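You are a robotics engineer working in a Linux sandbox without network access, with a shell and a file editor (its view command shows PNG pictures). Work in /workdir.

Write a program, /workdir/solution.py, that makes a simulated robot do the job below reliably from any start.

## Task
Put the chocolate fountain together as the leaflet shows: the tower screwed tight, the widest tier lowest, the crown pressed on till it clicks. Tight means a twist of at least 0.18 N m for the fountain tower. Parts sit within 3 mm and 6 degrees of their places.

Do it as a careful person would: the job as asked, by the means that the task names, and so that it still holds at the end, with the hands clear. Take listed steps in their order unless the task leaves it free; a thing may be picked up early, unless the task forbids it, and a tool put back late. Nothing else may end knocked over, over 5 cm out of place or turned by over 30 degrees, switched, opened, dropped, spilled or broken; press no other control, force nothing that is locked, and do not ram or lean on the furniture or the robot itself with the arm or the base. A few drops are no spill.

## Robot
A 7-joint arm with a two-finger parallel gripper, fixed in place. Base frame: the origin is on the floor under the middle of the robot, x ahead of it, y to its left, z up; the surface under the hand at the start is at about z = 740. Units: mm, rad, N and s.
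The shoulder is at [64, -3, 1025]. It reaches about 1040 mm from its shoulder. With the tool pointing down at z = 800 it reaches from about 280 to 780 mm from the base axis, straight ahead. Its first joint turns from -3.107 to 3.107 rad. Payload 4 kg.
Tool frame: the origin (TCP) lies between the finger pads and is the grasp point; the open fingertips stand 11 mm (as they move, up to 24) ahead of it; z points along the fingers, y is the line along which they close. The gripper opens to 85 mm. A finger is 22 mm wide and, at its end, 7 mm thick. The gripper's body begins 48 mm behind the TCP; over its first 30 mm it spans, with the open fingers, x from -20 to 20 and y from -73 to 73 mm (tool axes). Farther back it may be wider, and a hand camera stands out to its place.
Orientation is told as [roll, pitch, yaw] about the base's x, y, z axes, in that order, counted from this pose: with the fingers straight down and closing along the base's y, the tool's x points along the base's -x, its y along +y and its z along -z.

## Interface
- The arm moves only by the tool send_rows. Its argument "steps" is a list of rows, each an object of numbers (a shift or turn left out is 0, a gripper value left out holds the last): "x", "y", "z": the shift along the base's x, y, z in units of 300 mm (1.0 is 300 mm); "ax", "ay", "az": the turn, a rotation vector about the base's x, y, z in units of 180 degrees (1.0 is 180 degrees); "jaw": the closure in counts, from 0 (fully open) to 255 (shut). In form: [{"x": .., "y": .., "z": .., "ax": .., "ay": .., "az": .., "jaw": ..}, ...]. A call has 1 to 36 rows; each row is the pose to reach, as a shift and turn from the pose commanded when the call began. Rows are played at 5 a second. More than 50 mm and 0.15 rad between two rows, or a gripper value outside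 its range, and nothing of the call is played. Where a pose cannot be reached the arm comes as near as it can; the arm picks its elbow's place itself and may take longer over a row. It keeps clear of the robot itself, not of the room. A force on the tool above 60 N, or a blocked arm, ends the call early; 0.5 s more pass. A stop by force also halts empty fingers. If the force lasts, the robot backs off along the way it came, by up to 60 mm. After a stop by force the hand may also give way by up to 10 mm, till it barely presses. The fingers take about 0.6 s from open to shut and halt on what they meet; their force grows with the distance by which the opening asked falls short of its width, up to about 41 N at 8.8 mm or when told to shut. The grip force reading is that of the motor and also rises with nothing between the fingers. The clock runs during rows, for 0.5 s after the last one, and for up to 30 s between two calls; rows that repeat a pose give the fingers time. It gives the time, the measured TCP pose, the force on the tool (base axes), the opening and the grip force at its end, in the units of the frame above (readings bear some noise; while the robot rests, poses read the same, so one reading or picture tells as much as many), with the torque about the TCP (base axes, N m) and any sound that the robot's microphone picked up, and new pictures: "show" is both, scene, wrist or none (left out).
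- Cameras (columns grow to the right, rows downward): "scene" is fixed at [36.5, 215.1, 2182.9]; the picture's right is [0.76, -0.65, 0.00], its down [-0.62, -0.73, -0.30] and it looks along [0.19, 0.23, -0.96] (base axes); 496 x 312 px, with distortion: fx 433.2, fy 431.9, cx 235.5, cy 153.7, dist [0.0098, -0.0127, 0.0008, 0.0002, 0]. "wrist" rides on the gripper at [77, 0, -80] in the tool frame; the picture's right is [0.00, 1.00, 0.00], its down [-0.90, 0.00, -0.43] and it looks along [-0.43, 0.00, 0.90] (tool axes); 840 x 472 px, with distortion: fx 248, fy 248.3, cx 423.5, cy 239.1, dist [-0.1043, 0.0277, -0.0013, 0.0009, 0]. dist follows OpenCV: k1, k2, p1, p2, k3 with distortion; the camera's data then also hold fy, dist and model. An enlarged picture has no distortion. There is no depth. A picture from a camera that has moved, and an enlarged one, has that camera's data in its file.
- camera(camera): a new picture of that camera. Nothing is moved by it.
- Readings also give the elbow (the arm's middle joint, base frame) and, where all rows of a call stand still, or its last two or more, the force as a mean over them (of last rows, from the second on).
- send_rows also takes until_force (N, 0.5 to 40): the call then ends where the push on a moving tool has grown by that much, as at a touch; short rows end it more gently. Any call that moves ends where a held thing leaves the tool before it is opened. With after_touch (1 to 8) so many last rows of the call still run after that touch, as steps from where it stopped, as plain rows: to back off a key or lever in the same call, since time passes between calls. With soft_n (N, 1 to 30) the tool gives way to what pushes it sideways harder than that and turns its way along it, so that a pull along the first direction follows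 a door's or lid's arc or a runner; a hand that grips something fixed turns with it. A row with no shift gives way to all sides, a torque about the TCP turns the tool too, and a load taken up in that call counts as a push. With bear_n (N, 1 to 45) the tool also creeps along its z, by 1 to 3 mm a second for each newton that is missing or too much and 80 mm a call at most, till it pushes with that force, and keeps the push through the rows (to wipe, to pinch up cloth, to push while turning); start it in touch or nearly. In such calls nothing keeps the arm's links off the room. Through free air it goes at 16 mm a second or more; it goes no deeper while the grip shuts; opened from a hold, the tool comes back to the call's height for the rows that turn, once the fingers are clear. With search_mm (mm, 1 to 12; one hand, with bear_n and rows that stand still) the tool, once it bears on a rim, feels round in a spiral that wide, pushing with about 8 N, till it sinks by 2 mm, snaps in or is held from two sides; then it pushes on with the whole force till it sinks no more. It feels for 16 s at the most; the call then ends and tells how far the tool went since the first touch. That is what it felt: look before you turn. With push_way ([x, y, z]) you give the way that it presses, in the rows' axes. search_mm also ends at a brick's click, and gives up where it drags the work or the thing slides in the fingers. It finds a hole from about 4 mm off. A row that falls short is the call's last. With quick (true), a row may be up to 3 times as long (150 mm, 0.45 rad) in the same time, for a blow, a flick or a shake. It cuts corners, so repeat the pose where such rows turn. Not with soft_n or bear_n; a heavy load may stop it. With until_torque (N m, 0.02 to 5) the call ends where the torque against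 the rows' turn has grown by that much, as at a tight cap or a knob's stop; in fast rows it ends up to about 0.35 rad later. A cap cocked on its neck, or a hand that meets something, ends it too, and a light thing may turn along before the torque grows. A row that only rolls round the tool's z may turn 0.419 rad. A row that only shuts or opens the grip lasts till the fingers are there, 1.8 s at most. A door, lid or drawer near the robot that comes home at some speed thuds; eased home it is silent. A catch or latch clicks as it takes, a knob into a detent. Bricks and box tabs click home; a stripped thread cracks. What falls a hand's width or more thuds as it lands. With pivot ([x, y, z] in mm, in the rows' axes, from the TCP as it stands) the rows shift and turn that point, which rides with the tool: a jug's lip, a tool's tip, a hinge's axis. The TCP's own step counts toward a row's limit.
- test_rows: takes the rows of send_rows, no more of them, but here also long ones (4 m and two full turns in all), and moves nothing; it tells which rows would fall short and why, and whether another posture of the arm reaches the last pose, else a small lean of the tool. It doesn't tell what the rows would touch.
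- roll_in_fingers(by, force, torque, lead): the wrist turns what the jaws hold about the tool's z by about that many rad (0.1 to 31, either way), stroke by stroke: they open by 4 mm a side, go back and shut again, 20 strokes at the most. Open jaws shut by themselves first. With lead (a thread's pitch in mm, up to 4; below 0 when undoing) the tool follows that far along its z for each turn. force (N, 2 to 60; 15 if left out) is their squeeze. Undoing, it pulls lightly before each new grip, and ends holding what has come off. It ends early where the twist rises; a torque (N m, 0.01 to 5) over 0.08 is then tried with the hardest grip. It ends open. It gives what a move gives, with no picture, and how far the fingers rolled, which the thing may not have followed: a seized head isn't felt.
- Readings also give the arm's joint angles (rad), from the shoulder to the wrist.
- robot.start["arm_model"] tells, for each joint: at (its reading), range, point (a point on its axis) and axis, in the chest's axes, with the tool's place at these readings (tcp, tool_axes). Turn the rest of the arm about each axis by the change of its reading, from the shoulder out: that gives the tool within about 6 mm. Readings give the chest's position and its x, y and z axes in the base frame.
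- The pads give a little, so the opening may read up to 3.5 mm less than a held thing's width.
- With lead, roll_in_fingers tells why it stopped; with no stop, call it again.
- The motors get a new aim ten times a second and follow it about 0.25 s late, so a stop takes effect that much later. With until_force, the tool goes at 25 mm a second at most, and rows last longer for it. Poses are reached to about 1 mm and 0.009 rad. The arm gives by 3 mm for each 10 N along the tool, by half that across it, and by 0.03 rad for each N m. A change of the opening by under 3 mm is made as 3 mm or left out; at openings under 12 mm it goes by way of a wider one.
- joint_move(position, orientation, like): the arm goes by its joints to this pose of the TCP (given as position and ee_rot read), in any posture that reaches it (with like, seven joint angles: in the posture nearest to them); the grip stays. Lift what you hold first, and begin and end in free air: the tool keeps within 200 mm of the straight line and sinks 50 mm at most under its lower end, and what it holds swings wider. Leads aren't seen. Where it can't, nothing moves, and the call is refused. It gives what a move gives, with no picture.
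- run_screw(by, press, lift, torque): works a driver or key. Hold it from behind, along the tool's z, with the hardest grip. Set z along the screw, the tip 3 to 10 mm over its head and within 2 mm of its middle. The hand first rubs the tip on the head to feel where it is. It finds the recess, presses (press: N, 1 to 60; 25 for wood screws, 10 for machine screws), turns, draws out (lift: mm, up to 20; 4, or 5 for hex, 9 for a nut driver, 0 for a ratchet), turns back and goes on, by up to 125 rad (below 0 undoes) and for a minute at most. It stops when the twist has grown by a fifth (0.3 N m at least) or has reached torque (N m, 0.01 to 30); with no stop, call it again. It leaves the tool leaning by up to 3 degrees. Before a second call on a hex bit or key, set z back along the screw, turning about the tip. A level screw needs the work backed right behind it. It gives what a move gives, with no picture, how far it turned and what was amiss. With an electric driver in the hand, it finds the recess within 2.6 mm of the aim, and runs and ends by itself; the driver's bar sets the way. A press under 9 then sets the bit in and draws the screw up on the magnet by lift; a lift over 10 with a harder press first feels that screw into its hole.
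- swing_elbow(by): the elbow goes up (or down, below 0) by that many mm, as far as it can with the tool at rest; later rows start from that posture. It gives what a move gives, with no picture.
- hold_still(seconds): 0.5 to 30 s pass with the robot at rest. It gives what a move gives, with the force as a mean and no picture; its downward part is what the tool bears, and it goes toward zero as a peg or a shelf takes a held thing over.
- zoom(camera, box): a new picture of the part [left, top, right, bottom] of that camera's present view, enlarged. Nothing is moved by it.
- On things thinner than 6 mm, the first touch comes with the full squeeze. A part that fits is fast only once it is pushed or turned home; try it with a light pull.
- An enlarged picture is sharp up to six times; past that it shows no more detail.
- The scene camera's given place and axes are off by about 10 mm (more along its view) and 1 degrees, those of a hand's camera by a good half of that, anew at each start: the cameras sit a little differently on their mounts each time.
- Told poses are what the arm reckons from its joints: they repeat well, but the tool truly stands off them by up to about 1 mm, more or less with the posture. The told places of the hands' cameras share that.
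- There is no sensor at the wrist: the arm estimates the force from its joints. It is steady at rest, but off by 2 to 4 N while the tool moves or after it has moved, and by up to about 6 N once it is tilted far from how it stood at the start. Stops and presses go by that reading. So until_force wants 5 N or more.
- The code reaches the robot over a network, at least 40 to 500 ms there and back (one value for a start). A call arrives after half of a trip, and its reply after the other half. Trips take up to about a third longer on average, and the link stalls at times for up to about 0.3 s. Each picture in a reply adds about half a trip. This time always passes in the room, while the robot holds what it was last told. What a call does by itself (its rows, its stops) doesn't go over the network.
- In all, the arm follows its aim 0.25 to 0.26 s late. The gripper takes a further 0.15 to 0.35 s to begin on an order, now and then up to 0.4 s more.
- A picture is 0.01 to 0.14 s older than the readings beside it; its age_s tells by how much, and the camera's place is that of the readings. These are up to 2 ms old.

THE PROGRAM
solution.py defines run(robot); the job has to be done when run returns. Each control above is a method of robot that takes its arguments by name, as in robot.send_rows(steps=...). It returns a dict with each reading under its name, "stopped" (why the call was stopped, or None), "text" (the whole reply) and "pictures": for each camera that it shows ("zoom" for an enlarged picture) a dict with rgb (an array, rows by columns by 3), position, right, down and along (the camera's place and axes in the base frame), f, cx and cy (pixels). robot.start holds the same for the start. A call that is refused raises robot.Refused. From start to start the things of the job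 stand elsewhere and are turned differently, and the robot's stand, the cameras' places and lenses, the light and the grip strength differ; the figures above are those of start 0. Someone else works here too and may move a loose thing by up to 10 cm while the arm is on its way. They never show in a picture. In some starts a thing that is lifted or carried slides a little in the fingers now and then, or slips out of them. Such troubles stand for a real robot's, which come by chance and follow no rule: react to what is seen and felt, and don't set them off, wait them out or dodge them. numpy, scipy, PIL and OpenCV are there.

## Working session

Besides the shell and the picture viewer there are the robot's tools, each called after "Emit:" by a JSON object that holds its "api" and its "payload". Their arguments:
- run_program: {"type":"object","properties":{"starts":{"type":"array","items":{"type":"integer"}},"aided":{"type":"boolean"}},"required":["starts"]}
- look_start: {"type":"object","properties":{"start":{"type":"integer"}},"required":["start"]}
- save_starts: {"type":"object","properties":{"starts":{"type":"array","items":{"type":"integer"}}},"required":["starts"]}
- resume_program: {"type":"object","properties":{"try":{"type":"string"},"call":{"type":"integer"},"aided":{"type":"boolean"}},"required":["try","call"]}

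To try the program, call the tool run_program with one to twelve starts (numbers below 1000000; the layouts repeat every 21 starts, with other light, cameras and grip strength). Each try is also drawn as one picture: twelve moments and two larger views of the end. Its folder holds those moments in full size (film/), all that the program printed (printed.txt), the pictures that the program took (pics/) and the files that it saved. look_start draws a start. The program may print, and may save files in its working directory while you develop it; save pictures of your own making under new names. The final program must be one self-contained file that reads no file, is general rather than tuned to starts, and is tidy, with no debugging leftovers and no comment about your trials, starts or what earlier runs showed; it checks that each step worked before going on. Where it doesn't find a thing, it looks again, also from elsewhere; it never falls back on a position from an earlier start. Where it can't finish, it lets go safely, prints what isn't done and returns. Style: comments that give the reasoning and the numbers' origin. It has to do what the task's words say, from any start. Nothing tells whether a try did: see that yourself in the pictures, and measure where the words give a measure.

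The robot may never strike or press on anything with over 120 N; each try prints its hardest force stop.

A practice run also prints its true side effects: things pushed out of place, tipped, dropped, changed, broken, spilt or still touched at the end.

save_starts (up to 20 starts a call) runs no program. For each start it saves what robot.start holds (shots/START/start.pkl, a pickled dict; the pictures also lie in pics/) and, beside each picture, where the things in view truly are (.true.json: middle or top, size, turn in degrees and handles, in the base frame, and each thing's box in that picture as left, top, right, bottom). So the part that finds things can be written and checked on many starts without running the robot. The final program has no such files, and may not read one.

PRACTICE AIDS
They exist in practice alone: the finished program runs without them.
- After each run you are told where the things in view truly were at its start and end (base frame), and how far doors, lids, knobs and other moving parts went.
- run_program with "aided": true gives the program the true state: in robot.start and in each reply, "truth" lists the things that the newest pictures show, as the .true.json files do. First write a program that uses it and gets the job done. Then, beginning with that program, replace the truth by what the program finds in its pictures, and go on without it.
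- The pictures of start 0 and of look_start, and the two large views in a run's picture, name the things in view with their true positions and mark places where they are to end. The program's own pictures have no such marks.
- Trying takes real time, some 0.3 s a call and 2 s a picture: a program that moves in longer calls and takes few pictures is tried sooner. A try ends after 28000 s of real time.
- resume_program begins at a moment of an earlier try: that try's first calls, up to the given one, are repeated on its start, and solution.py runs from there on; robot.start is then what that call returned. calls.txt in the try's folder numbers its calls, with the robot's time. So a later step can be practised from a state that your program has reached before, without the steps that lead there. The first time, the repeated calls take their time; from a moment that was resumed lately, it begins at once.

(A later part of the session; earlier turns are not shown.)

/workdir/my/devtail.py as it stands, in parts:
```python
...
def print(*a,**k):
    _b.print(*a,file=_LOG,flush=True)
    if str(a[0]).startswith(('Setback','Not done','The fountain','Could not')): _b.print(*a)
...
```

```bash
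cd /workdir && cat src/70_job.py | head -520
```

```text
# --------------------------------------------------------------------------------- the job

# height: of the part's foot over the motor's; guide: what it is threaded onto or into;
# tilts: the grips that leave room for the hand there (degrees between fingers and axis).
Step = namedtuple('Step', 'shape height guide tilts')
TOWER_FOOT, THREAD, PITCH = 94.5, 9.5, 3.0      # screwed home, the tower stands on the ring
ABOVE, BESIDE = (0, 15, -15, 30, -30, 45, 60), (60, 68, 76)
ANY_TILT = ABOVE + (-45, 75, 90)
STEPS = [Step(BOWL, 85.0, MOTOR, None), Step(RING, 88.5, MOTOR, ABOVE),
         Step(TOWER, TOWER_FOOT + THREAD, MOTOR, (60, 75, 90, 105, 0)),
         Step(AUGER, 108.0, TOWER, (0, 15, -15, -30, 75, 90))]      # between these, the camera would look along it
for k, tier in enumerate(TIERS):     # a collar and a sleeve take up 40 mm of the tower between them
    if k:
        STEPS.append(Step(SLEEVE, TOWER_FOOT + 18 + 40 * k, TOWER, BESIDE))
    STEPS.append(Step(tier, TOWER_FOOT + 58 + 40 * k - tier.height, TOWER,
                      BESIDE + (45, 30, 15, 0) if tier is TIERS[-1] else BESIDE))
STEPS.append(Step(CROWN, TOWER_FOOT + 181, TOWER, ABOVE))
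TURNING_GRIP = Grip(Body(TOWER, UP * (TOWER.height - 12), -UP), 33.6, 0)      # from above, along the tower

TOUCH = 7.0       # N; the force reading is off by up to 4 N while the arm moves
TIGHT = 0.3       # N m; well over the 0.18 asked for, and under the 0.45 at which the motor turns along
SEATED = 3.5      # mm; a part that has caught on something stands higher than this
TRIES = 12        # for one part, before the job is given up


class Job:
    def __init__(self, robot):
        self.arm = Arm(robot)
        self.planner = Planner(self.arm)
        self.scout = Scout(self.planner)
        self.steps = list(STEPS)
        self.sure = False           # whether the planner's picture of the table can be trusted
        self.grip = None            # how the present part lies in the fingers
        self.way_out = None         # the free pose from which the hand went in among things
        # A picture that shows nothing usable may upset the sums; that is a setback like any other.
        self.mishaps = Trouble, robot.Refused, ValueError, LookupError, ArithmeticError, cv2.error

    def seat(self, step):
        """Where the part is to sit, and from how far above that it is lowered."""
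        motor = self.planner.built[0]
        seat = Body(step.shape, motor.at(step.height), UP)
        return seat, max(body.top[2] for body in self.planner.built) + 22 - seat.foot[2]

    # ---- picking up

    def free_spots(self, shape, old=None):
        """The few places on the board, away from the part's old one, where it would have the most room, each
        with the height to lower it from.  The auger stands safely only in its cup; long parts may also lie."""
        planner, board, spots, axes = self.planner, self.planner.bench.board, [], [UP] * (shape is not AUGER)
        in_cup = Body(AUGER, board.point(*FIXTURES[HOLDER]), UP)
        if shape is AUGER and not (old and repeats(old, [in_cup])):
            spots.append((in_cup, HOLDER.height + 20))
        if shape.height > 100:          # the tower's wide foot props it up
            axes += [unit(side * board.axes[0] - 0.032 * UP * (shape is TOWER)) for side in (1, -1)]
        places = board.point(*np.meshgrid(np.arange(-300, 301, 30), np.arange(-120, 121, 30))).reshape(-1, 3)
        places = places if old is None else places[np.linalg.norm((places - old.middle)[:, :2], axis=1) > 80]
        out = np.linalg.norm((places - self.arm.shoulder)[:, :2], axis=1)
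        for axis in axes:
            spine = places + np.linspace(-0.5, 0.5, 5)[:, None, None] * shape.height * axis
            room = np.min([np.linalg.norm((spine - body.at(h))[..., :2], axis=-1) - body.shape.radius
                           for body in planner.things(old) for h in np.linspace(0, body.shape.height, 5)], (0, 1))
            free = np.minimum(room, -board.beyond(spine).max((0, 2))) > shape.radius + 10
            # The arm is freest some 600 mm from its shoulder.
            merit = np.where(free, np.minimum(room, shape.radius + 70) - 0.1 * np.abs(out - 600), -np.inf)
            for _ in range(3):
                if np.isfinite(merit.max()):
                    spots.append((planner.bench.rest(shape, places[merit.argmax()], axis), 50.0))
                    merit[np.linalg.norm(places - places[merit.argmax()], axis=1) < 100] = -np.inf
        return spots

    def fetch(self, step):
        """Picks up the part with a grip that also serves at its seat.  Where there is none, the part
        is moved to a free spot instead; and if it is hemmed in, one of its neighbours is."""
        planner, shape = self.planner, step.shape
        bodies = planner.perched or [body for body in planner.loose if body.shape is shape]
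        if not bodies:
            raise Trouble('the %s is not to be seen' % shape.name)
        if planner.perched and shape is TOWER:
            self.unscrew(bodies[0])
            return self.lift(30)
        if self.pick_up(bodies, step.tilts, [self.seat(step)]):
            return
        gaps = [min(body.distance(other.skin()).min() for body in bodies) for other in planner.loose]
        neighbours = [planner.loose[i] for i in np.argsort(gaps) if gaps[i] < 45]
        for mover in bodies + [body for body in neighbours if body.shape is not shape]:
            if self.pick_up([mover], ANY_TILT):
                return self.set_down(mover)
        self.scout.misses += bodies
        raise Trouble('there is no room to grip the %s' % shape.name)

    def pick_up(self, bodies, tilts, seats=None):
        """Lifts the handiest of the like bodies, with a grip that serves at one of the seats or else
        at a free spot.  Tells whether there was such a grip."""
        planner, shape, choices = self.planner, bodies[0].shape, []
        grips = list(wall_grips() if shape is BOWL else round_grips(shape, tilts))
        if seats and shape is AUGER:        # only its thin head stands out of the tower
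            grips = [grip for grip in grips if grip.width < 2 * AUGER.radius]
        for body in bodies:
            cost, choice = planner.choose_grip(body, grips, seats or self.free_spots(shape, body))
            choices.append((cost + 5 * repeats(body, self.scout.misses), choice, body))
        cost, choice, body = min(choices, key=lambda c: c[0])
        if choice is None:
            return False
        log('grip', shape.name, bool(seats), cost, 'tilt', np.degrees(np.arctan2(choice[0].held.axis[0], -choice[0].held.axis[2])), choice[0].held.foot, 'open', choice[1])  # DEV
        # High enough to come out of the auger's cup, or off the stack if it has caught there.
        height = 60 if shape.height > 100 else 35
        if any(body is other for other in planner.perched):
            height = max(other.top[2] for other in planner.built) + 22 - body.foot[2]
        self.take(body, *choice)
        self.lift(max(height, 25))
        return True

    def take(self, body, grip, opening, plan):
        """Looks at the part twice on the way in, and shuts the fingers on it."""
        arm, planner, misses, first = self.arm, self.planner, self.scout.misses, body
        # From so close, a part that is really there matches by over 0.6, and a chance find by under 0.5.
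        least = 0.5 if repeats(body, misses) else 0.56
        misses.append(body)
        arm.set_gap(opening)
        planner.go(plan)
        views, others = [], planner.things(body)
        for distance in (22, 0):
            views.append(arm.look(body.skin(), 14))
            seen = best_fit(body, views, others, slack=(4, 4, 2), lean=0.05)
            log('  seen', show(seen.body), 'moved', seen.body.middle - body.middle, seen.match, seen.marks, seen.shown)  # DEV
            dbg('take', views[-1:], [seen.body], others)  # DEV
            if seen.match < least:
                raise Trouble('the %s is no longer where it was' % body.shape.name)
            planner.replace(body, seen.body)
            body = seen.body
            R = turn_onto(first.axis, body.axis) @ plan.R
            p = body.foot - R @ grip.held.foot
            if distance:
                if (np.linalg.norm(p - plan.p + STAND_OFF * way_in(plan.R)) > 3
                        and planner.plan_pick(body, grip, opening, poses=(p[None], R[None])).cost == np.inf):
                    misses.pop()
                    raise Moved('the %s has moved' % body.shape.name)
                self.way_out = arm.p, arm.R
            if not self.feel_toward(p + distance * way_in(R), R, 10 if distance else 3, 3):
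                planner.bumps.append((p, R))
                misses.pop()
                raise Trouble('the fingers met something on their way to the %s' % body.shape.name)
        arm.set_gap(grip.shut)
        log('  gap', arm.gap, arm.reply['grip_force'], arm.reply['wrist_force'])  # DEV
        self.grip = grip._replace(held=body.seen_from(arm.p, arm.R))
        planner.replace(body)
        self.check_held()
        misses.pop()

    def feel_toward(self, p, R, stride, within):
        """Goes toward the pose till something is felt, and tells whether it came that near.  The
        force estimate jumps where a joint changes its direction, so a touch counts if it is felt twice."""
        arm, last = self.arm, np.inf
        while True:
            stopped = arm.line(p, R, stride=stride, until_force=TOUCH)
            left = np.linalg.norm(arm.p - p)
            if stopped: log('  touch', arm.reply['stopped'][:40], arm.p - p, arm.reply['wrist_force'], arm.reply['torque'])  # DEV
            if not stopped or left < within:
                return True
            if left > last - 2 or 'force' not in arm.reply['stopped']:
                return False
            last, stride = left, min(stride, 2)

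    def lift(self, height):
        """Lifts the part and looks how it hangs.  If that is askew, it is put back for a new grip."""
        arm, planner, low = self.arm, self.planner, self.arm.p
        self.pull_up(low + planner.plan_lift(height, self.grip.held))
        log('  lifted', self.arm.p - self.way_out[0] + STAND_OFF * way_in(self.arm.R))  # DEV
        try:
            self.measure_held(0.45)
        except Trouble:
            if self.holds():
                planner.bumps.append((low, arm.R))
                self.feel_toward(low, arm.R, 3, 0)
                self.give_up_grip()
            raise
        self.way_out = None

    def pull_up(self, p):
        """A part that sticks would take the motor along, or whatever holds it; so it is let go instead."""
        arm, low = self.arm, self.arm.p
        if not self.feel_toward(p, arm.R, 5, 3) and self.holds():
            arm.line(low, stride=3, until_force=TOUCH)
            raise Trouble('the %s sticks fast' % self.give_up_grip().name)

    def give_up_grip(self):
        """Opens the fingers, and gives the part's shape.  Till it is found again, the part is taken to
        be in its seat if it was over the stack, and else to stand right below."""
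        arm, planner = self.arm, self.planner
        left, seat = self.grip.held.moved(arm.p, arm.R), self.seat(self.steps[0])[0]
        if left.shape is seat.shape and np.hypot(*(left.foot - seat.foot)[:2]) < 30:
            planner.perched = [seat]
        else:
            planner.lost.append(planner.bench.rest(left.shape, left.middle, left.axis))
        arm.set_gap(min(max(self.grip.width, arm.gap) + RELEASE, 85))
        self.grip = None
        return left.shape

    def holds(self):
        """The pads give, so the opening reads up to 3.5 mm short."""
        grip, arm = self.grip, self.arm
        return (grip is not None and not arm.slipped
                and max(grip.width - 6, grip.shut + 0.8, 1.5) < arm.gap < grip.width + 4)

    def check_held(self):
        if not self.holds():
            raise Trouble('the %s is not in the fingers' % self.grip.held.shape.name)

    def measure_held(self, least=0.3):
        """The part settles, and may slide or swivel between the pads, but it stays midway between
        them.  Gives how far its foot has strayed since it was last measured."""
        arm, built = self.arm, self.planner.built
        self.check_held()
        view = arm.look(self.grip.held.moved(arm.p, arm.R).skin(), 12)
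        body = self.grip.held.moved(arm.p, arm.R)
        seen = best_fit(body, [view], built, slack=(3, 2, 3), lean=(0.03, 0.08, 0.03), axes=arm.R)
        if seen.match < 0.6:
            # The pads act as a hinge, and the part may have slid out along them as well.
            pads = arm.p + (tip_ahead(arm.gap) - 8) * arm.R[:, 2]
            swings = [body.seen_from(pads, np.eye(3)).moved(pads, turn(0.06 * k * arm.R[:, 1])) for k in range(-15, 16)]
            # A pose that shows little of the part, or shows it end on, could match by chance.
            enough = 0.5 * view.span(body, built)
            swings = [other for other in swings if view.span(other, built) >= enough]
            swung = max((slide(other, view, 15, built, level=False) for other in swings), key=lambda t: t[0])[1]
            swung = swung._replace(foot=swung.foot + arm.R[:, 1] * ((body.middle - swung.middle) @ arm.R[:, 1]))
            wider = max((best_fit(start, [view], built, slack=(9, 2, 9), lean=(0.05, lean, 0.05), axes=arm.R, tries=24)
                         for start, lean in ((body, 0.3), (swung, 0.1))), key=lambda f: f.match)
            log('  wider', seen.match, wider.match)  # DEV
            if wider.match > seen.match + 0.08 and view.span(wider.body, built) >= enough:
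                seen = wider
        # What the picture doesn't tell would drift from look to look; so a new place has to match better.
        still = fit(body, [view], built, slack=(0.01,) * 3, lean=1e-4)
        seen = still if still.match > seen.match - 0.02 else seen
        held = seen.body.seen_from(arm.p, arm.R)
        log('  held', held.foot - self.grip.held.foot, np.degrees(np.cross(self.grip.held.axis, held.axis)), 'y', held.middle[1], held.axis[1], seen.match, seen.marks)  # DEV
        dbg('held', [view], [seen.body], self.planner.built)  # DEV
        if seen.match < least:
            raise Trouble('the %s lies askew in the fingers' % body.shape.name)
        self.grip = self.grip._replace(held=held)
        return np.linalg.norm(seen.body.foot - body.foot)

    # ---- putting on

    def pose_for(self, seat):
        """The pose nearest to the present one at which the held part would sit there."""
        R = turn_onto(self.arm.R @ self.grip.held.axis, seat.axis) @ self.arm.R
        return seat.foot - R @ self.grip.held.foot, R

    def carry_to(self, seats, shorts=(3,), least=0.3):
        """Takes the part to rise mm over the handiest of the seats (body, rise), and gives that one.
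        shorts: how far above its seat the hand may meet something, the lesser preferred."""
        planner = self.planner
        if not seats:
            raise NoWay('there is no free place on the board')
        for _ in range(3):
            plans = [(planner.plan_place(*seat, self.grip, self.arm.q, short), seat, short)
                     for seat in seats for short in shorts]
            plan, seat, _ = min(plans, key=lambda p: p[0].cost + p[2])
            planner.go(plan, self.grip.held)
            if self.measure_held(least) < 5:
                break
        return seat

    def lower(self, p, R, height):
        """Down to the pose and on till something is felt; slowly where the part meets its guide
        and its seat, as a stop takes a quarter of a second."""
        for above, stride, within in ((max(height - 38, 14), 2, 0), (14, 5, 0), (-6, 1.5, 6 + SEATED)):
            if self.arm.p[2] - p[2] > above + 2 and not self.feel_toward(p + above * UP, R, stride, within):
                break
        log('  down', (self.arm.reply['stopped'] or 'NO TOUCH')[:30], self.arm.p - p)  # DEV

    def feel_in(self, p):
        """The part has caught on a rim above the place p; it is felt into the hole and lowered further."""
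        arm = self.arm
        arm.rows([(arm.p, arm.R)] * 5, bear_n=9, search_mm=4, push_way=[0, 0, -1])
        log('  search', arm.reply['stopped'], arm.p - p)  # DEV
        self.lower(np.r_[arm.p[:2], p[2]], arm.R, arm.p[2] - p[2])

    def let_go(self):
        """Opens and draws back; gives the part as it was left."""
        arm = self.arm
        body = self.grip.held.moved(arm.p, arm.R)
        arm.set_gap(min(self.grip.width + RELEASE, 85))
        arm.line(arm.p - 45 * arm.R[:, 2], stride=12)
        self.grip = self.way_out = None
        return body

    def set_down(self, old=None):
        """Stands the held part on a free spot of the board, even if it is not well seen in the fingers."""
        spot, rise = self.carry_to(self.free_spots(self.grip.held.shape, old), shorts=(3, 15), least=0)
        p, R = self.pose_for(spot)
        self.way_out = p + rise * UP, R
        self.lower(p, R, rise)
        if spot.shape is AUGER and self.arm.p[2] - p[2] > HOLDER.height - 8 and self.holds():
            self.feel_in(p)
        self.check_held()
        body = self.let_go()
        self.planner.loose.append(self.planner.bench.rest(body.shape, body.middle, spot.axis))

    def sight_guide(self, step):
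        """Measures where the stud or the tower stands, and comes back."""
        arm, planner = self.arm, self.planner
        guide = next(body for body in planner.built if body.shape is step.guide)
        rest = [body for body in planner.built if body is not guide]
        home = Plan(0, arm.p, arm.R, arm.q)
        views = self.scout.sight(guide, rest, self.grip.held)
        seen = best_fit(guide, views, rest, slack=(3, 3, 1.5), lean=0.005)
        log('  guide', seen.body.top - guide.top, seen.match, seen.marks)  # DEV
        dbg('guide', views, [seen.body], rest)  # DEV
        if seen.match < 0.35:
            raise Trouble('the motor is no longer where it was')
        planner.shift_stack(seen.body.top - guide.top)
        planner.go(home, self.grip.held)

    def put_on(self, step):
        """Threads the held part onto its guide.  It is let go only once it is felt to touch at its
        seat's height; if it catches higher up, it is lifted, measured anew and then felt in."""
        arm = self.arm
        self.carry_to([self.seat(step)])
        self.sight_guide(step)
        seat, rise = self.seat(step)
        # The fingertips stand out below the ring, and the auger may slide along in the fingers unseen.
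        # But once the one is on the stud all round, or the other in the tower, it slides the rest by itself.
        play = 12.0 if step.shape in (RING, AUGER) else SEATED
        arm.heard = ''
        for attempt in range(3):
            self.measure_held()
            p, R = self.pose_for(seat)
            self.way_out = p + rise * UP, R
            arm.line(p + (rise - 8) * UP, R, stride=4)
            truth(self, step.shape)  # DEV
            self.lower(p, R, rise)
            if attempt and arm.p[2] - p[2] > play and self.holds():
                self.feel_in(p)
            self.check_held()
            if step.shape is not AUGER:         # which the tower hides by now
                self.measure_held()
            part = self.grip.held.moved(arm.p, arm.R)
            off, cocked = part.foot - seat.foot, RING.radius * np.hypot(*part.axis[:2]) * (step.shape is RING)
            log('  part off', off, 'tilt', np.degrees(angle(arm.R @ self.grip.held.axis, UP)))  # DEV
            if -play - 1 < off[2] < play - cocked and np.hypot(*off[:2]) < 5:
                if step.shape is CROWN:
                    self.press_home()
                self.planner.perched = [self.let_go()]
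                return
            truth(self, step.shape)  # DEV
            self.pull_up(self.way_out[0] * UP + arm.p * (1 - UP))
        raise Trouble('the %s does not go down to its seat' % step.shape.name)

    def press_home(self):
        """Each further mm adds 3 N.  The crown clicks under 10 N, and slides in the fingers from 25."""
        arm = self.arm
        for _ in range(7):
            if 'snap' in arm.heard or 'click' in arm.heard:
                return
            arm.rows([(arm.p - 1.2 * UP, arm.R)] * 3)
            log('  press', arm.reply['wrist_force'], arm.heard)  # DEV
        raise Trouble('the crown does not click')

    def screw_home(self, tower):
        """The tower stands on its thread's start; it is taken anew from above and turned till it is tight."""
        arm, tight = self.arm, False
        self.take(tower, TURNING_GRIP, 60, self.planner.plan_pick(tower, TURNING_GRIP, 60))
        for _ in range(5):          # the thread takes some 20 rad
            arm.note(arm.robot.roll_in_fingers(by=10, force=25, torque=TIGHT, lead=PITCH))
            log('  rolled', arm.reply['fingers rolled'], arm.reply['stopped'], arm.p)  # DEV
            tight = 'torque' in (arm.reply['stopped'] or '')
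            if tight:
                break
        self.planner.perched = [self.let_go()]
        if not tight:
            raise Trouble('the tower does not get tight')

    def unscrew(self, tower):
        """A tower that has jammed on its thread is turned back till it comes off in the fingers."""
        arm = self.arm
        self.take(tower, TURNING_GRIP, 60, self.planner.plan_pick(tower, TURNING_GRIP, 60))
        for _ in range(4):
            arm.note(arm.robot.roll_in_fingers(by=-10, force=25, torque=0.42, lead=-PITCH))
            log('  unrolled', arm.reply['fingers rolled'], arm.reply['stopped'], arm.p, arm.gap)  # DEV
            if self.holds():
                return arm.set_gap(0)
        self.planner.perched = [self.let_go()]
        raise Trouble('the tower does not come off its thread')

    def find_on_stack(self, step, views, least):
        """Looks for the part on the stack's axis, at its seat or caught higher up, and notes it as perched."""
        planner, (seat, rise) = self.planner, self.seat(step)
        seen = best_fit(seat, views, planner.built, slack=(1.5, 1.5, 5), lean=0.03, tries=8)
        if seen.match < least:
            fits = [fit(seat._replace(foot=seat.foot + h * UP), views, planner.built, (3, 3, 3), 0.08)
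                    for h in np.arange(-THREAD, rise - 15, 4)]
            if step.shape is RING:          # it may hang cocked on the stud
                fits.append(best_fit(max(fits, key=lambda f: f.merit).body, views, planner.built, (3, 3, 5), 0.25))
            # The collars and the tower's own rims match a sleeve at many heights, so this asks for more.
            seen, least = max(fits, key=lambda f: f.merit), 0.72 if step.shape is SLEEVE else 0.55
        log('  on stack', seen.body.foot - seat.foot, np.degrees(angle(seen.body.axis, UP)), seen.match, seen.marks, seen.shown)  # DEV
        dbg('check', views, [seen.body], planner.built)  # DEV
        truth(self, step.shape)  # DEV
        if seen.match >= least:
            planner.perched = [seen.body]
        return seen.match >= least

    def confirm(self, step):
        """Ticks off the perched part if it sits as it should, and tells so; the tower is screwed home first."""
        planner, seat = self.planner, self.seat(step)[0]
        if step.shape is TOWER and planner.perched[0].foot[2] < seat.foot[2] + SEATED:
            self.screw_home(planner.perched[0])
            seat = seat._replace(foot=seat.foot - THREAD * UP)
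            if not self.find_on_stack(step._replace(height=TOWER_FOOT), self.scout.sight(seat, planner.built), 0.5):
                raise Trouble('the tower is not to be seen on the motor')
            # The motor may have slid a little under the twist, and the tower shows where to.
            tower = planner.perched[0]
            planner.shift_stack(tower.foot - seat.foot)
            planner.perched, seat = [tower], seat._replace(foot=np.r_[tower.foot[:2], seat.foot[2]])
        part = planner.perched[0]
        off = part.foot - seat.foot
        if (max(abs(off[2]), np.hypot(*off[:2])) < SEATED and angle(part.axis, UP) < 0.12
                and (step.shape is not CROWN or 'snap' in self.arm.heard)):
            planner.perched = []
            planner.built.append(seat)
            self.steps.pop(0)
        return not planner.perched

    # ---- the whole

    def advance(self, step):
        if self.grip is None:
            self.fetch(step)
        elif self.grip.held.shape is not step.shape:
            self.set_down()
        if self.grip is None:
            return
        try:
            self.put_on(step)
        except NoWay:           # it has shifted in the fingers, so that this grip no longer serves
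            return self.set_down()
        # It is looked at from where the hand is and, if that leaves doubt, from two sides.
        seat = self.seat(step)[0]
        if not (self.find_on_stack(step, [self.arm.look(seat.skin(), 14)], 0.45) and self.confirm(step)
                or self.find_on_stack(step, self.scout.sight(seat, self.planner.built), 0.6) and self.confirm(step)):
            raise Trouble('the %s is not seen to sit right' % step.shape.name)

    def back_off(self):
        """Out from among things by the way that the hand came, with the fingers open unless they hold;
        and further up if it is still close to any."""
        arm, planner = self.arm, self.planner
        if self.grip is not None and not self.holds():
            self.give_up_grip()
        pose, self.way_out, held = self.way_out, None, self.grip and self.grip.held
        if pose is not None:
            arm.line(*pose, stride=6, until_force=20)
        if planner.surveyed and planner.bit_gaps(arm.p, arm.R, held)[0].min() < 8:
            self.feel_toward(arm.p + planner.plan_lift(60, held), arm.R, 5, 3)

    def take_stock(self, tries):
        """At the start and after a setback nothing is taken for granted: the stack and the parts
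        are looked for, from further places and with less doubt while any is missing."""
        planner, scout, step = self.planner, self.scout, self.steps[0]
        if not planner.built:
            scout.get_bearings()
        if self.grip is not None:
            scout.find_stack(scout.sweep(SURVEY_ROUNDS[0], self.grip.held))
            if tries > 2:
                self.set_down()
            return
        self.arm.set_gap(85)
        views, wanted = [], [later.shape for later in self.steps]
        for places, least in zip(SURVEY_ROUNDS, (0.45, 0.42, 0.37)):
            views += scout.sweep(places)
            missing = scout.find_parts(views, wanted, least)
            if places is SURVEY_ROUNDS[0]:
                if (step.shape in missing and tries > 1
                        and self.find_on_stack(step, scout.sight(self.seat(step)[0], planner.built), 0.72)):
                    missing.remove(step.shape)
                    wanted.remove(step.shape)
                else:
                    planner.perched = []
            if not missing:
                break
        if planner.perched:
            self.confirm(step)

    def run(self):
        tries = 0
        while self.steps and tries < TRIES:
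            step, left, tries = self.steps[0], len(self.steps), tries + 1
            try:
                if not self.sure:
                    checkpoint(self, step.shape.name)  # DEV
                    self.back_off()
                    self.take_stock(tries)
                    self.sure = True
                if len(self.steps) == left:
                    checkpoint(self, step.shape.name)  # DEV
                    self.advance(step)
            except self.mishaps as trouble:
                print('Setback: %s.' % trouble)
                if not isinstance(trouble, Trouble): import traceback; print('Could not', traceback.format_exc())  # DEV
                truth(self, None)  # DEV
                self.sure = self.sure and isinstance(trouble, Moved)
            tries = tries if len(self.steps) == left else 0
        self.finish()

    def finish(self):
        """Leaves nothing in the fingers and the hand clear, and tells what is not done."""
        arm = self.arm
        for attempt in range(4):
            try:
                self.back_off()
                if self.planner.surveyed:
                    self.scout.sweep(SURVEY_ROUNDS[0][:1], self.grip and self.grip.held)
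                if self.grip is None:
                    break
                if attempt < 2:
                    self.set_down()
                else:           # no free spot can be reached, so it is stood on whatever is below
                    self.feel_toward(arm.p + UP * (TABLE_Z - self.grip.held.moved(arm.p, arm.R).lowest()), arm.R, 5, 0)
```

```bash
cd /workdir && ls runs/055_start137/pics | head -12; cat runs/055_start137/pics/$(ls runs/055_start137/pics | grep json | sed -n 20p) | head -c 700; echo; python3 - <<'E'
import re
for s in [136,137,138,141,143,144,146]:
    L=[l.split() for l in open(f'/workdir/runs/055_start{s}/calls.txt')]
    print(s,''.join({'joint_move':'J','zoom':'z','send_rows':'.','roll_in_fingers':'R','camera':'c','hold_still':'h','test_rows':'t'}.get(l[3],'?')+('|%s|'%l[0] if int(l[0])%50==0 else '') for l in L))
E
sed -n 520,560p src/70_job.py
```

```text
000_scene.json
000_scene.png
000_wrist.json
000_wrist.png
008_zoom.json
008_zoom.png
010_zoom.json
010_zoom.png
016_zoom.json
016_zoom.png
021_zoom.json
021_zoom.png
{"position": [448.2, 247.7, 947.0], "right": [0.1416, -0.8342, -0.5329], "down": [-0.8518, -0.3769, 0.3637], "along": [-0.5043, 0.4024, -0.764], "f": 342.3, "cx": 557.8, "cy": 233.9, "age_s": 0.024}
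136 JJJJJzJzJJJJJzJJJJzJJzJJJz.JJJzJJzJJzJz.JJz.z...zJ|50|JzJJJzJJJzJz...z..z.JJz.z...zJJzJzJzJz.....z..z.JJ|100|Jz.z...zJJJJJzJJJzJJzJJJz...z..z.JJJJJz.z..RRR..JJ|150|zJz.JJz.z...zJJzJzJJzJz......z.JJJJJJz.z...zJJJJzJ|200|JzJzJJz....z..z.JJJJJJJz.z...zJJJzJJzJzJJz....z..z|250|.JJJJJz.z...zJJJJzJJzJzJJz....z..z.JJJJJJJJz.z...z|300|JJJJJJzJJzJzJJz....z..z.JJJJz.z...zJJJzJJzJzJJz...|350|.z..z.JJJJJz.z...zJJJzJzJzJJz....z..z.JJJJJz.z...z|400|J..JzJzJJJzJz.JJzJJzJJJzJzJzJzJzJJJJzJJzJzJJzJzJJJ|450|z.Jz.z...zJJJzJzJzJz....z..z.JJJz.z...zJJzJJzJzJJz|500|....z..zJJz
137 JJJJJzJzJJJzJJJzJJzJJJz.JJJJzJzJzJJz.JJz.z...zJJzJ|50|JzJJzJz...z..z.JJJz.z...zJJzJzJzJz....z..z.JJJJz.z|100|...zJJJJzJJJzJJzJJJz...z..z.JJJz.z..RR..JJzJz.JJz.|150|z...zJJJzJzJJzJJz......z.JJJJJJz.z...zJJJzJJzJJJzJ|200|Jz....z..z.JJJz.z...zJJJJzJJzJzJz.........z......J|250|JJJzJzJzJJzJzJz.JJJJz.z...zJJJzJJzJzJJz....z..z.JJ|300|Jz.z...zJJJzJJzJzJJz....z..z.JJJJJz.z...zJJJzJJzJJ|350|zJJz....z..z.JJJJJJz.z...zJJz.....JJJJz.z...zJJJzJ|400|JzJzJJz....z..z.Jz.z...zJJJzJJzJzJJz.....z..zJzJz.|450|JJJJJz.z...zJJJzJJzJzJJz....z......zJJz
138 JJJJzJzJJJzJJJzJJzJJJz.JJJJzJzJzJJz.JJz.z...zJJzJJ|50|zJJzJJz...z..z.JJz.z...zJJzJzJzJz.....z..z.JJJz.JJ|100|zJzJzJJzJzJzJzJzJJz.JJz.z...zJJJJzJJJzJJzJJJz...z.|150|.z.JJJJz.z..RR..JJJzJz.JJz.z...zJJJzJzJJzJz......z|200|.JJJJz.z...zJJJzJJzJJzJJz....z..z.JJJz.z...zJJJJzJ|250|JzJzJz....z..z.JJ..JJJz.z...zJJJzJJzJzJJz....z..z.|300|JJz.z...zJJJzJJzJzJJz....z..z.JJJJz.z...zJJzJJzJJz|350|JJz....z..z.JJJz.z...zJJJzJJzJzJJz....z..z.JJJJJz.|400|z......JJzJzJJzJJz.JJJJz.z...zJ..JJzJzJzJJz.JJJJz.|450|z...zJJJzJzJzJz....z..z.JJJz.z...zJJJzJJzJzJJz....|500|z..zJz
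141 JJJJzJzJJJzJJJzJJzJJJJz.JJJzJzJJzJJz.JJz.z...zJJzJ|50|JzJJzJz...z..z.JJz.z...zJJzJzJzJz.....z..z.JJJJz.z|100|...zJJJJJJzJJJzJJzJJJz...z..z.JJJJJz.z..RR..JJzJz.|150|JJJz.z......JJJzJzJJzJJz.JJJz.z...zJJzJzJzJz......|200|zJJzJz.JJJJJz.z...zJJJzJJzJzJJz....z..z.JJJJJz.z..|250|.zJJJzJzJzJJz....z..z.JJz.z......JJJJzJzJJJzJJz.JJ|300|JJJz.z...zJJJzJJzJzJJz....z..z.JJJJz.z...zJJJJzJJz|350|JzJJz....z..z.JJJJJJz.z...zJJJzJJzJzJJz....z..z.JJ|400|Jz.z...zJJJzJzJJzJJz.....z..z.JJJJJz.JJJJzJzJJJzJJ|450|zJzJzJzJ.JzJJzJzJzJJzJJJz.Jz.z...zJJJzJzJzJz....z.|500|.z.JJz.z...zJJJzJzJzJz....z..zJJz
143 JJJJJzJzJJJzJJJzJJzJJJJz.JJJzJzJJzJz.JJz.z...zJJzJ|50|JzJJzJJz...z..z.JJz.z...zJJzJzJzJz.....z..z.JJJz.J|100|JzJzJJzJz.JJJz.z...zJJJJJJJzJJJzJJzJJJz...z..z..JJ|150|JJzJzJJzJzJzJz.JJJz.z..RR..JJzJz.JJJz.z...zJJzJzJJ|200|zJz......z.JJJJJz.z...zJJJzJJzJJzJz....z..z.JJJz.z|250|...zJJJzJzJzJJz....z..z.JJJJJJJJz.z...zJJJJJJJJzJJ|300|zJJzJJz....z..z.JJJJJz.z...zJJJJzJzJzJz....z..z.JJ|350|JJz.z...zJJJJzJJzJzJJz....z..z.JJJz.z...zJJJzJzJzJ|400|z....z..z.JJJJJJJz.z...zJJJJzJJzJzJJz....z..z.JJJz|450|.z...zJJJzJJzJzJJz....z..zJJJJz
144 .JJJzJzJJJJzJJJzJJzJJJJz.JJJzJzJJzJz.JJz.z...zJJzJ|50|JzJJzJJz...z..z.JJz.z...zJJzJzJzJz.....z..z.JJJz.z|100|...zJJJJzJJJzJJzJJJz...z..z.JJJJz.z..RR..JJzJz.JJJ|150|z.z...zJJJJJzJzJJzJz......zJJzJz.JJJJJz.z......JJJ|200|JzJzJJJzJz.JJz.z...zJJJzJJzJzJJz....z..z.JJJJJJJJz|250|.z...zJJJzJJzJzJJz....z..z.JJJJJJJz.z...zJJJJzJzJz|300|JzJz....z..z.JJJJz.z...zJ..JJJJzJzJJJzJz.JJJJJJz.z|350|...zJJJzJzJzJz....z..z.JJJJz.z...zJJJzJJzJzJJz....|400|z..z.JJJJz.z...zJJJJJJJz.....JJJJJJz.z...zJJJzJJzJ|450|zJJz....z..z.JJJJz.z...zJJJzJJzJJzJJz....z..z.JJz.|500|z...zJJzJJzJzJJz....z.......zJJz
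146 JJJJJzJzJJJzJJJzJJzJJJz.JJJJzJzJJzJz.JJz.z...zJJzJ|50|JzJJzJz...z..z.JJJz.z...zJJzJzJzJz.....z..z.JJJJz.|100|JJJzJzJJJzJJz.JJJz.z....zJJJJJzJzJzJJzJJz...z..z.J|150|JJz.z..RR..JzJz.JJz.z...zJJzJJzJJzJz......z.JJJJJz|200|.z...zJJJJJzJJzJzJJz....z..z.JJJJz.z...zJJJzJzJzJz|250|....z..z.JJ..JJJz.z...zJJJzJJzJzJJz....z..z.JJz.z.|300|..zJJzJJzJzJJz....z..z.JJJJz.z...zJJJJzJJzJzJJz...|350|.z..z.JJz.z...zJJzJzJzJJz....z..z.JJJJJz.z...zJ..J|400|JJzJzJJJzJJz.JJJz.z...zJJzJzJzJz....z..z.JJJz.z...|450|zJJJzJJzJzJz....z......zJz
                    self.feel_toward(arm.p + UP * (TABLE_Z - self.grip.held.moved(arm.p, arm.R).lowest()), arm.R, 5, 0)
                    self.planner.lost.append(self.let_go())
            except self.mishaps as trouble:
                print('Could not draw back: %s.' % trouble)
        checkpoint(self, 'end')  # DEV
        left = ', '.join(step.shape.name for step in self.steps)
        print('Not done: ' + left if left else 'The fountain is together.')


def run(robot):
    Job(robot).run()
```

```bash
cd /workdir && cat src/40_arm.py
```

```text
# --------------------------------------------------------------------------------- the arm

REST = np.diag([-1.0, 1.0, -1.0])      # the tool's axes at roll = pitch = yaw = 0
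WRIST_BACK = 310.0                     # from the TCP to the sixth joint, as in the arm's model


def tool_axes(z, x):
    """Tool orientations with the fingers along z and the camera as far as may be toward x."""
    z = unit(z)
    y = unit(np.cross(z, x))
    return np.stack([np.cross(y, z), y, z], -1)


def leaning(azimuth, tilt):
    """The fingers lean from straight down toward the azimuth; the camera is on the upper side."""
    out = heading(azimuth)
    return tool_axes(out * np.sin(tilt) - UP * np.cos(tilt), out * np.cos(tilt) + UP * np.sin(tilt))


def pad_points(gap):
    """The corners and edges of the finger pads, in the tool frame."""
    tip = tip_ahead(gap)
    return np.array([(x, side * (gap / 2 + y), tip - z) for x in (-11, 0, 11) for side in (-1, 1)
                     for y, z in ((0, 0), (7.5, 0), (0, 12), (12.5, 7), (12.5, 20), (0, 26), (12.5, 33))])


def hand_balls(gap):
    """Balls (x, y, z, radius) in the tool frame that cover the hand behind the pads.  Read off
    pictures of the hand from two sides, with the fingers open, half shut and shut."""
    tip, y = tip_ahead(gap), gap / 2
    knuckle, elbow = np.array([y + 24, tip - 47]), np.array([57 + gap / 14, -62 - gap / 4])
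    balls = []
    for side in (-1, 1):
        for a, b, xs, r in (([y + 7, tip - 42], knuckle, (-6, 6), 8), (knuckle, elbow, (-6, 6), 8),
                            ([y + 7, tip - 45], [13, -78], (-13, 13), 7)):
            balls += [(x, side * b_y, b_z, r) for x in xs for b_y, b_z in np.linspace(a, b, 4)]
        balls += [(x, side * 14, -56, 8) for x in (-12, 0, 12)] + [(0, side * 14, -70, 21), (0, side * 30, -86, 21)]
    balls += [(x, 0, -56, 8) for x in (-12, 0, 12)]
    balls += [(27 * np.cos(t), 27 * np.sin(t), -110, 13) for t in np.arange(8) * np.pi / 4]
    balls += [(0, 0, -z, 40) for z in range(130, 250, 28)] + [(0, 0, -272, 50), (0, 0, -WRIST_BACK, 66)]
    balls += [(-43, 0, -93, 17), (-43, 0, -108, 17)]                        # cable box
    balls += [(79, 0, -98, 19), (62, 0, -104, 10), (48, 0, -110, 10)]       # camera and its stalk
    balls += [(x, y, -152, 18) for x in (42, 62) for y in (-34, -11, 11, 34)]   # the wrist's own housing
    return np.array(balls, float)


def placed(points, p, R):
    """Tool-frame points in the base frame, for one pose or many."""
    return p[..., None, :] + points @ np.swapaxes(R, -1, -2)


LINK_RADII = np.array([55.0, 62, 56, 52, 50, 50])


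def link_centres(elbow, wrist):
    """Where the balls stand that cover the upper arm's end, the elbow and the forearm."""
    return np.stack([0.75 * elbow] + [elbow + s * (wrist - elbow) for s in (0, 0.2, 0.4, 0.6, 0.8)], -2)


def to_mast(points):
    """Distance to the robot's own mast and the head on it, as triangulated from scene pictures."""
    return np.minimum(np.linalg.norm(points[..., :2] - [-60, 175], axis=-1) - 35,
                      np.linalg.norm(points - [-40, 190, 1540], axis=-1) - 115)


class Arm:
    """The robot's readings, kinematics and plain moves."""

    def __init__(self, robot):
        self.robot = robot
        model, chest = robot.start['arm_model'], np.array(robot.start['chest position'])
        self.zero, self.points, self.axes = np.array(model['at']), model['point'] + chest, unit(model['axis'])
        self.tcp, self.tool = model['tcp'] + chest, Rotation.from_matrix(np.transpose(model['tool_axes'])).as_matrix()
        self.limits = np.array(model['range'])
        upright = self.forward(np.zeros(7))[2][0]
        self.shoulder = np.r_[upright[0, :2], upright[1, 2]]
        self.upper, self.fore = upright[3, 2] - upright[1, 2], upright[5, 2] - upright[3, 2]
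        self.mount, self.heard, self.slipped = np.zeros(6), '', False
        self.note(robot.start)

    def note(self, reply):
        self.reply = reply
        self.p = np.array(reply['position'], float)
        self.R = Rotation.from_euler('xyz', reply['ee_rot']).as_matrix() @ REST
        self.q, self.gap = np.array(reply['joint angles']), reply['finger_gap']
        self.heard += str(reply.get('heard', ''))
        self.slipped |= 'left the tool' in (reply.get('stopped') or '')
        if reply.get('heard') or (reply.get('stopped') and 'the force o' not in reply['stopped']): log('  NOTE', reply['clock'], reply.get('heard'), reply['stopped'], self.p, self.gap)  # DEV
        return reply

    def forward(self, q):
        """TCP, tool axes and joint places for rows of joint angles."""
        q = np.atleast_2d(q)
        R, shift, joints = np.eye(3)[None], np.zeros((len(q), 3)), []
        for i in range(7):
            joints.append(R @ self.points[i] + shift)
            R = R @ turn(np.outer(q[:, i] - self.zero[i], self.axes[i]))
            shift = joints[-1] - R @ self.points[i]
        return R @ self.tcp + shift, R @ self.tool, np.stack(joints, 1)

    def postures(self, p, R, bend=0):
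        """Six postures for each pose (wrist bent either way; elbow up or swung away from the mast),
        their costs, and the balls round their links.  The cost grows near a joint's stop, near the
        mast and near a singularity: at all of these the arm would move its elbow unasked.
        bend: the sign that the sixth joint must have, if any."""
        wrist = p - WRIST_BACK * R[..., 2] - self.shoulder
        reach, out = np.linalg.norm(wrist, axis=-1), np.hypot(wrist[..., 0], wrist[..., 1])
        q4 = np.arccos(np.clip((reach ** 2 - self.upper ** 2 - self.fore ** 2) / (2 * self.upper * self.fore), -1, 1))
        postures = []
        for q3 in (0.0, -0.55, -1.1):
            aside = np.arcsin(np.clip(-self.fore * np.sin(q4) * np.sin(q3) / out, -1, 1))
            q1 = np.arctan2(wrist[..., 1], wrist[..., 0]) - aside
            q2 = (np.arctan2(out * np.cos(aside), wrist[..., 2])
                  - np.arctan2(self.fore * np.sin(q4) * np.cos(q3), self.upper + self.fore * np.cos(q4)))
            forearm = (turn(np.outer(q1, UP)) @ turn(np.outer(q2, [0, 1, 0])) @ turn(-q3 * UP)
                       @ turn(np.outer(q4, [0, 1, 0])))
            W = np.swapaxes(forearm, -1, -2) @ R * [-1, -1, 1]
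            postures += [np.stack([q1, q2, q3 + 0 * q1, q4, -np.arctan2(s * W[..., 1, 2], s * W[..., 0, 2]),
                                   s * np.arccos(np.clip(W[..., 2, 2], -1, 1)),
                                   -np.arctan2(s * W[..., 2, 1], -s * W[..., 2, 0])], -1) for s in (1, -1)]
        q = np.array(postures)
        elbow = self.upper * (heading(q[..., 0]) * np.sin(q[..., 1:2]) + UP * np.cos(q[..., 1:2]))
        links = self.shoulder + link_centres(elbow, wrist)
        mast = (to_mast(links) - LINK_RADII).min(-1)
        room = np.minimum(q - self.limits[:, 0], self.limits[:, 1] - q).min(-1)
        cost = (8 * np.maximum(0.3 - room, 0) + 8 * np.maximum(0.45 - np.abs(q[..., 5]), 0) - 0.5 * q[..., 2]
                + 8 * np.maximum(0.55 - q4, 0) + 0.02 * np.maximum(280 - out, 0) + 0.05 * np.maximum(40 - mast, 0))
        usable = (room > 0.07) & (q4 > 0.25) & (np.abs(q[..., 5]) > 0.2) & (out > 200) & (mast > 12)
        return q, np.where(usable & (bend * q[..., 5] >= 0), cost, np.inf), links

    def rows(self, poses, gap=None, **options):
        """Plays poses (p, R) as rows.  Rows count from the pose last commanded, which differs from
        the measured one only by the arm's sag; so counting from the measured pose cancels that."""
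        steps = []
        for p, R in poses:
            values = np.r_[(p - self.p) / 300, Rotation.from_matrix(R @ self.R.T).as_rotvec() / np.pi]
            steps.append(dict(zip(('x', 'y', 'z', 'ax', 'ay', 'az'), values.tolist())))
            if gap is not None:
                steps[-1]['jaw'] = int(np.clip(round((85 - gap) / 0.335), 0, 255))   # 0.335 mm a count
        return self.note(self.robot.send_rows(steps=steps, **options))

    def line(self, p, R=None, stride=30.0, **options):
        """Goes straight to a pose, stride mm to a row; tells whether the call was stopped."""
        R = self.R if R is None else R
        spin = Rotation.from_matrix(R @ self.R.T).as_rotvec()
        n = int(min(max(np.linalg.norm(p - self.p) / stride, np.linalg.norm(spin) / 0.1), 35)) + 1
        poses = [(self.p + s * (p - self.p), turn(s * spin) @ self.R) for s in np.arange(1, n + 1) / n]
        return bool(self.rows(poses, **options)['stopped'])

    def set_gap(self, gap):
        self.rows([(self.p, self.R)], gap=gap)
        self.slipped = False

    def swing(self, q, pose=None):
        """Goes to a posture along the straight line in joint space, which the planner has checked;
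        in short legs, so that the arm keeps to it.  pose: where the TCP is to end exactly."""
        for end in np.linspace(self.q, q, int(np.abs(q - self.q).max() / 0.8) + 2)[1:]:
            (p,), (R,), (joints,) = self.forward(end)
            if pose is not None and np.allclose(end, q):
                p, R = pose
            try:
                self.note(self.robot.joint_move(position=p.tolist(), like=end.tolist(),
                                                orientation=Rotation.from_matrix(R @ REST).as_euler('xyz').tolist()))
            except self.robot.Refused:
                log('REFUSED', self.q, end)  # DEV
                # Close to its mast the arm refuses joint moves, but rows take the hand the same way.
                self.rows([*zip(*self.forward(np.linspace(self.q, end, 31)[1:])[:2]), (p, R)])
            # With the upper arm upright, the first and third joints stand in for each other; so places are compared.
            astray = (np.linalg.norm(self.forward(self.q)[2][0] - joints, axis=1).max() > 100
                      or abs(self.q[6] - end[6]) > 1.5)
            if self.reply['stopped'] or astray: log('  SWING', end, self.q, self.reply['stopped'])  # DEV
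            if self.reply['stopped'] or np.linalg.norm(self.p - p) > 25 or astray:
                raise Trouble('the arm fell short on its way (%s)' % self.reply['stopped'])

    def look(self, points=None, margin=10.0):
        """An enlarged wrist picture that takes in the points; without any, the whole view."""
        box = [0, 0, 840, 472]
        if points is not None:
            # The told lens: f = 248 px and barrel distortion; the box is given in its picture.
            c = ((points - self.p) @ self.R - CAMERA_AT - self.mount[:3]) @ CAMERA_AXES.T
            xy = np.clip(c[:, :2] / np.maximum(c[:, 2:], 20), [-1.9, -1.1], [1.9, 1.1])
            r2 = np.minimum((xy * xy).sum(1, keepdims=True), 3)
            uv = [423.5, 239.1] + 248 * xy * (1 - 0.1043 * r2 + 0.0277 * r2 * r2)
            half = (uv.max(0) - uv.min(0)) / 2 + 248 * margin / max(c[:, 2].mean(), 50)
            half = np.array([420, 236]) * np.clip((half / [420, 236]).max(), 1 / 6, 1)
            middle = np.clip((uv.max(0) + uv.min(0)) / 2, half, [840, 472] - half)
            box = np.round(np.r_[middle - half, middle + half]).astype(int).tolist()
        picture = self.robot.zoom(camera='wrist', box=box)['pictures']['zoom']
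        # The arm may have settled a little since the last reading; the picture has its present pose.
        axes = np.array([picture[k] for k in ('right', 'down', 'along')])
        self.R = Rotation.from_matrix(axes.T @ CAMERA_AXES).as_matrix()
        self.p = picture['position'] - self.R @ CAMERA_AT
        return View(picture, (self.p, self.R), self.gap, self.mount)
```

```bash
cd /workdir && python3 - <<'E'
import glob,cv2,numpy as np,os
def row(s,a,b,n=6):
    F=[f for f in sorted(glob.glob(f'runs/055_start{s}/pics/*_zoom.png')) if a<=int(os.path.basename(f)[:3])<=b][:n]
    ims=[]
    for f in F:
        im=cv2.resize(cv2.imread(f),(330,186),interpolation=cv2.INTER_AREA)
        cv2.putText(im,f'{s}:{os.path.basename(f)[:3]}',(3,14),0,0.5,(0,255,255),1); ims.append(im)
    while len(ims)<n: ims.append(np.zeros((186,330,3),np.uint8))
    return np.hstack(ims)
R=[row(136,395,420),row(137,226,262),row(138,399,420),row(138,424,445),row(141,153,178),row(141,272,295),row(144,188,210),row(144,317,340),row(146,390,415)]
cv2.imwrite('my/m.png',np.vstack(R))
E
```

```text
(no output)
```

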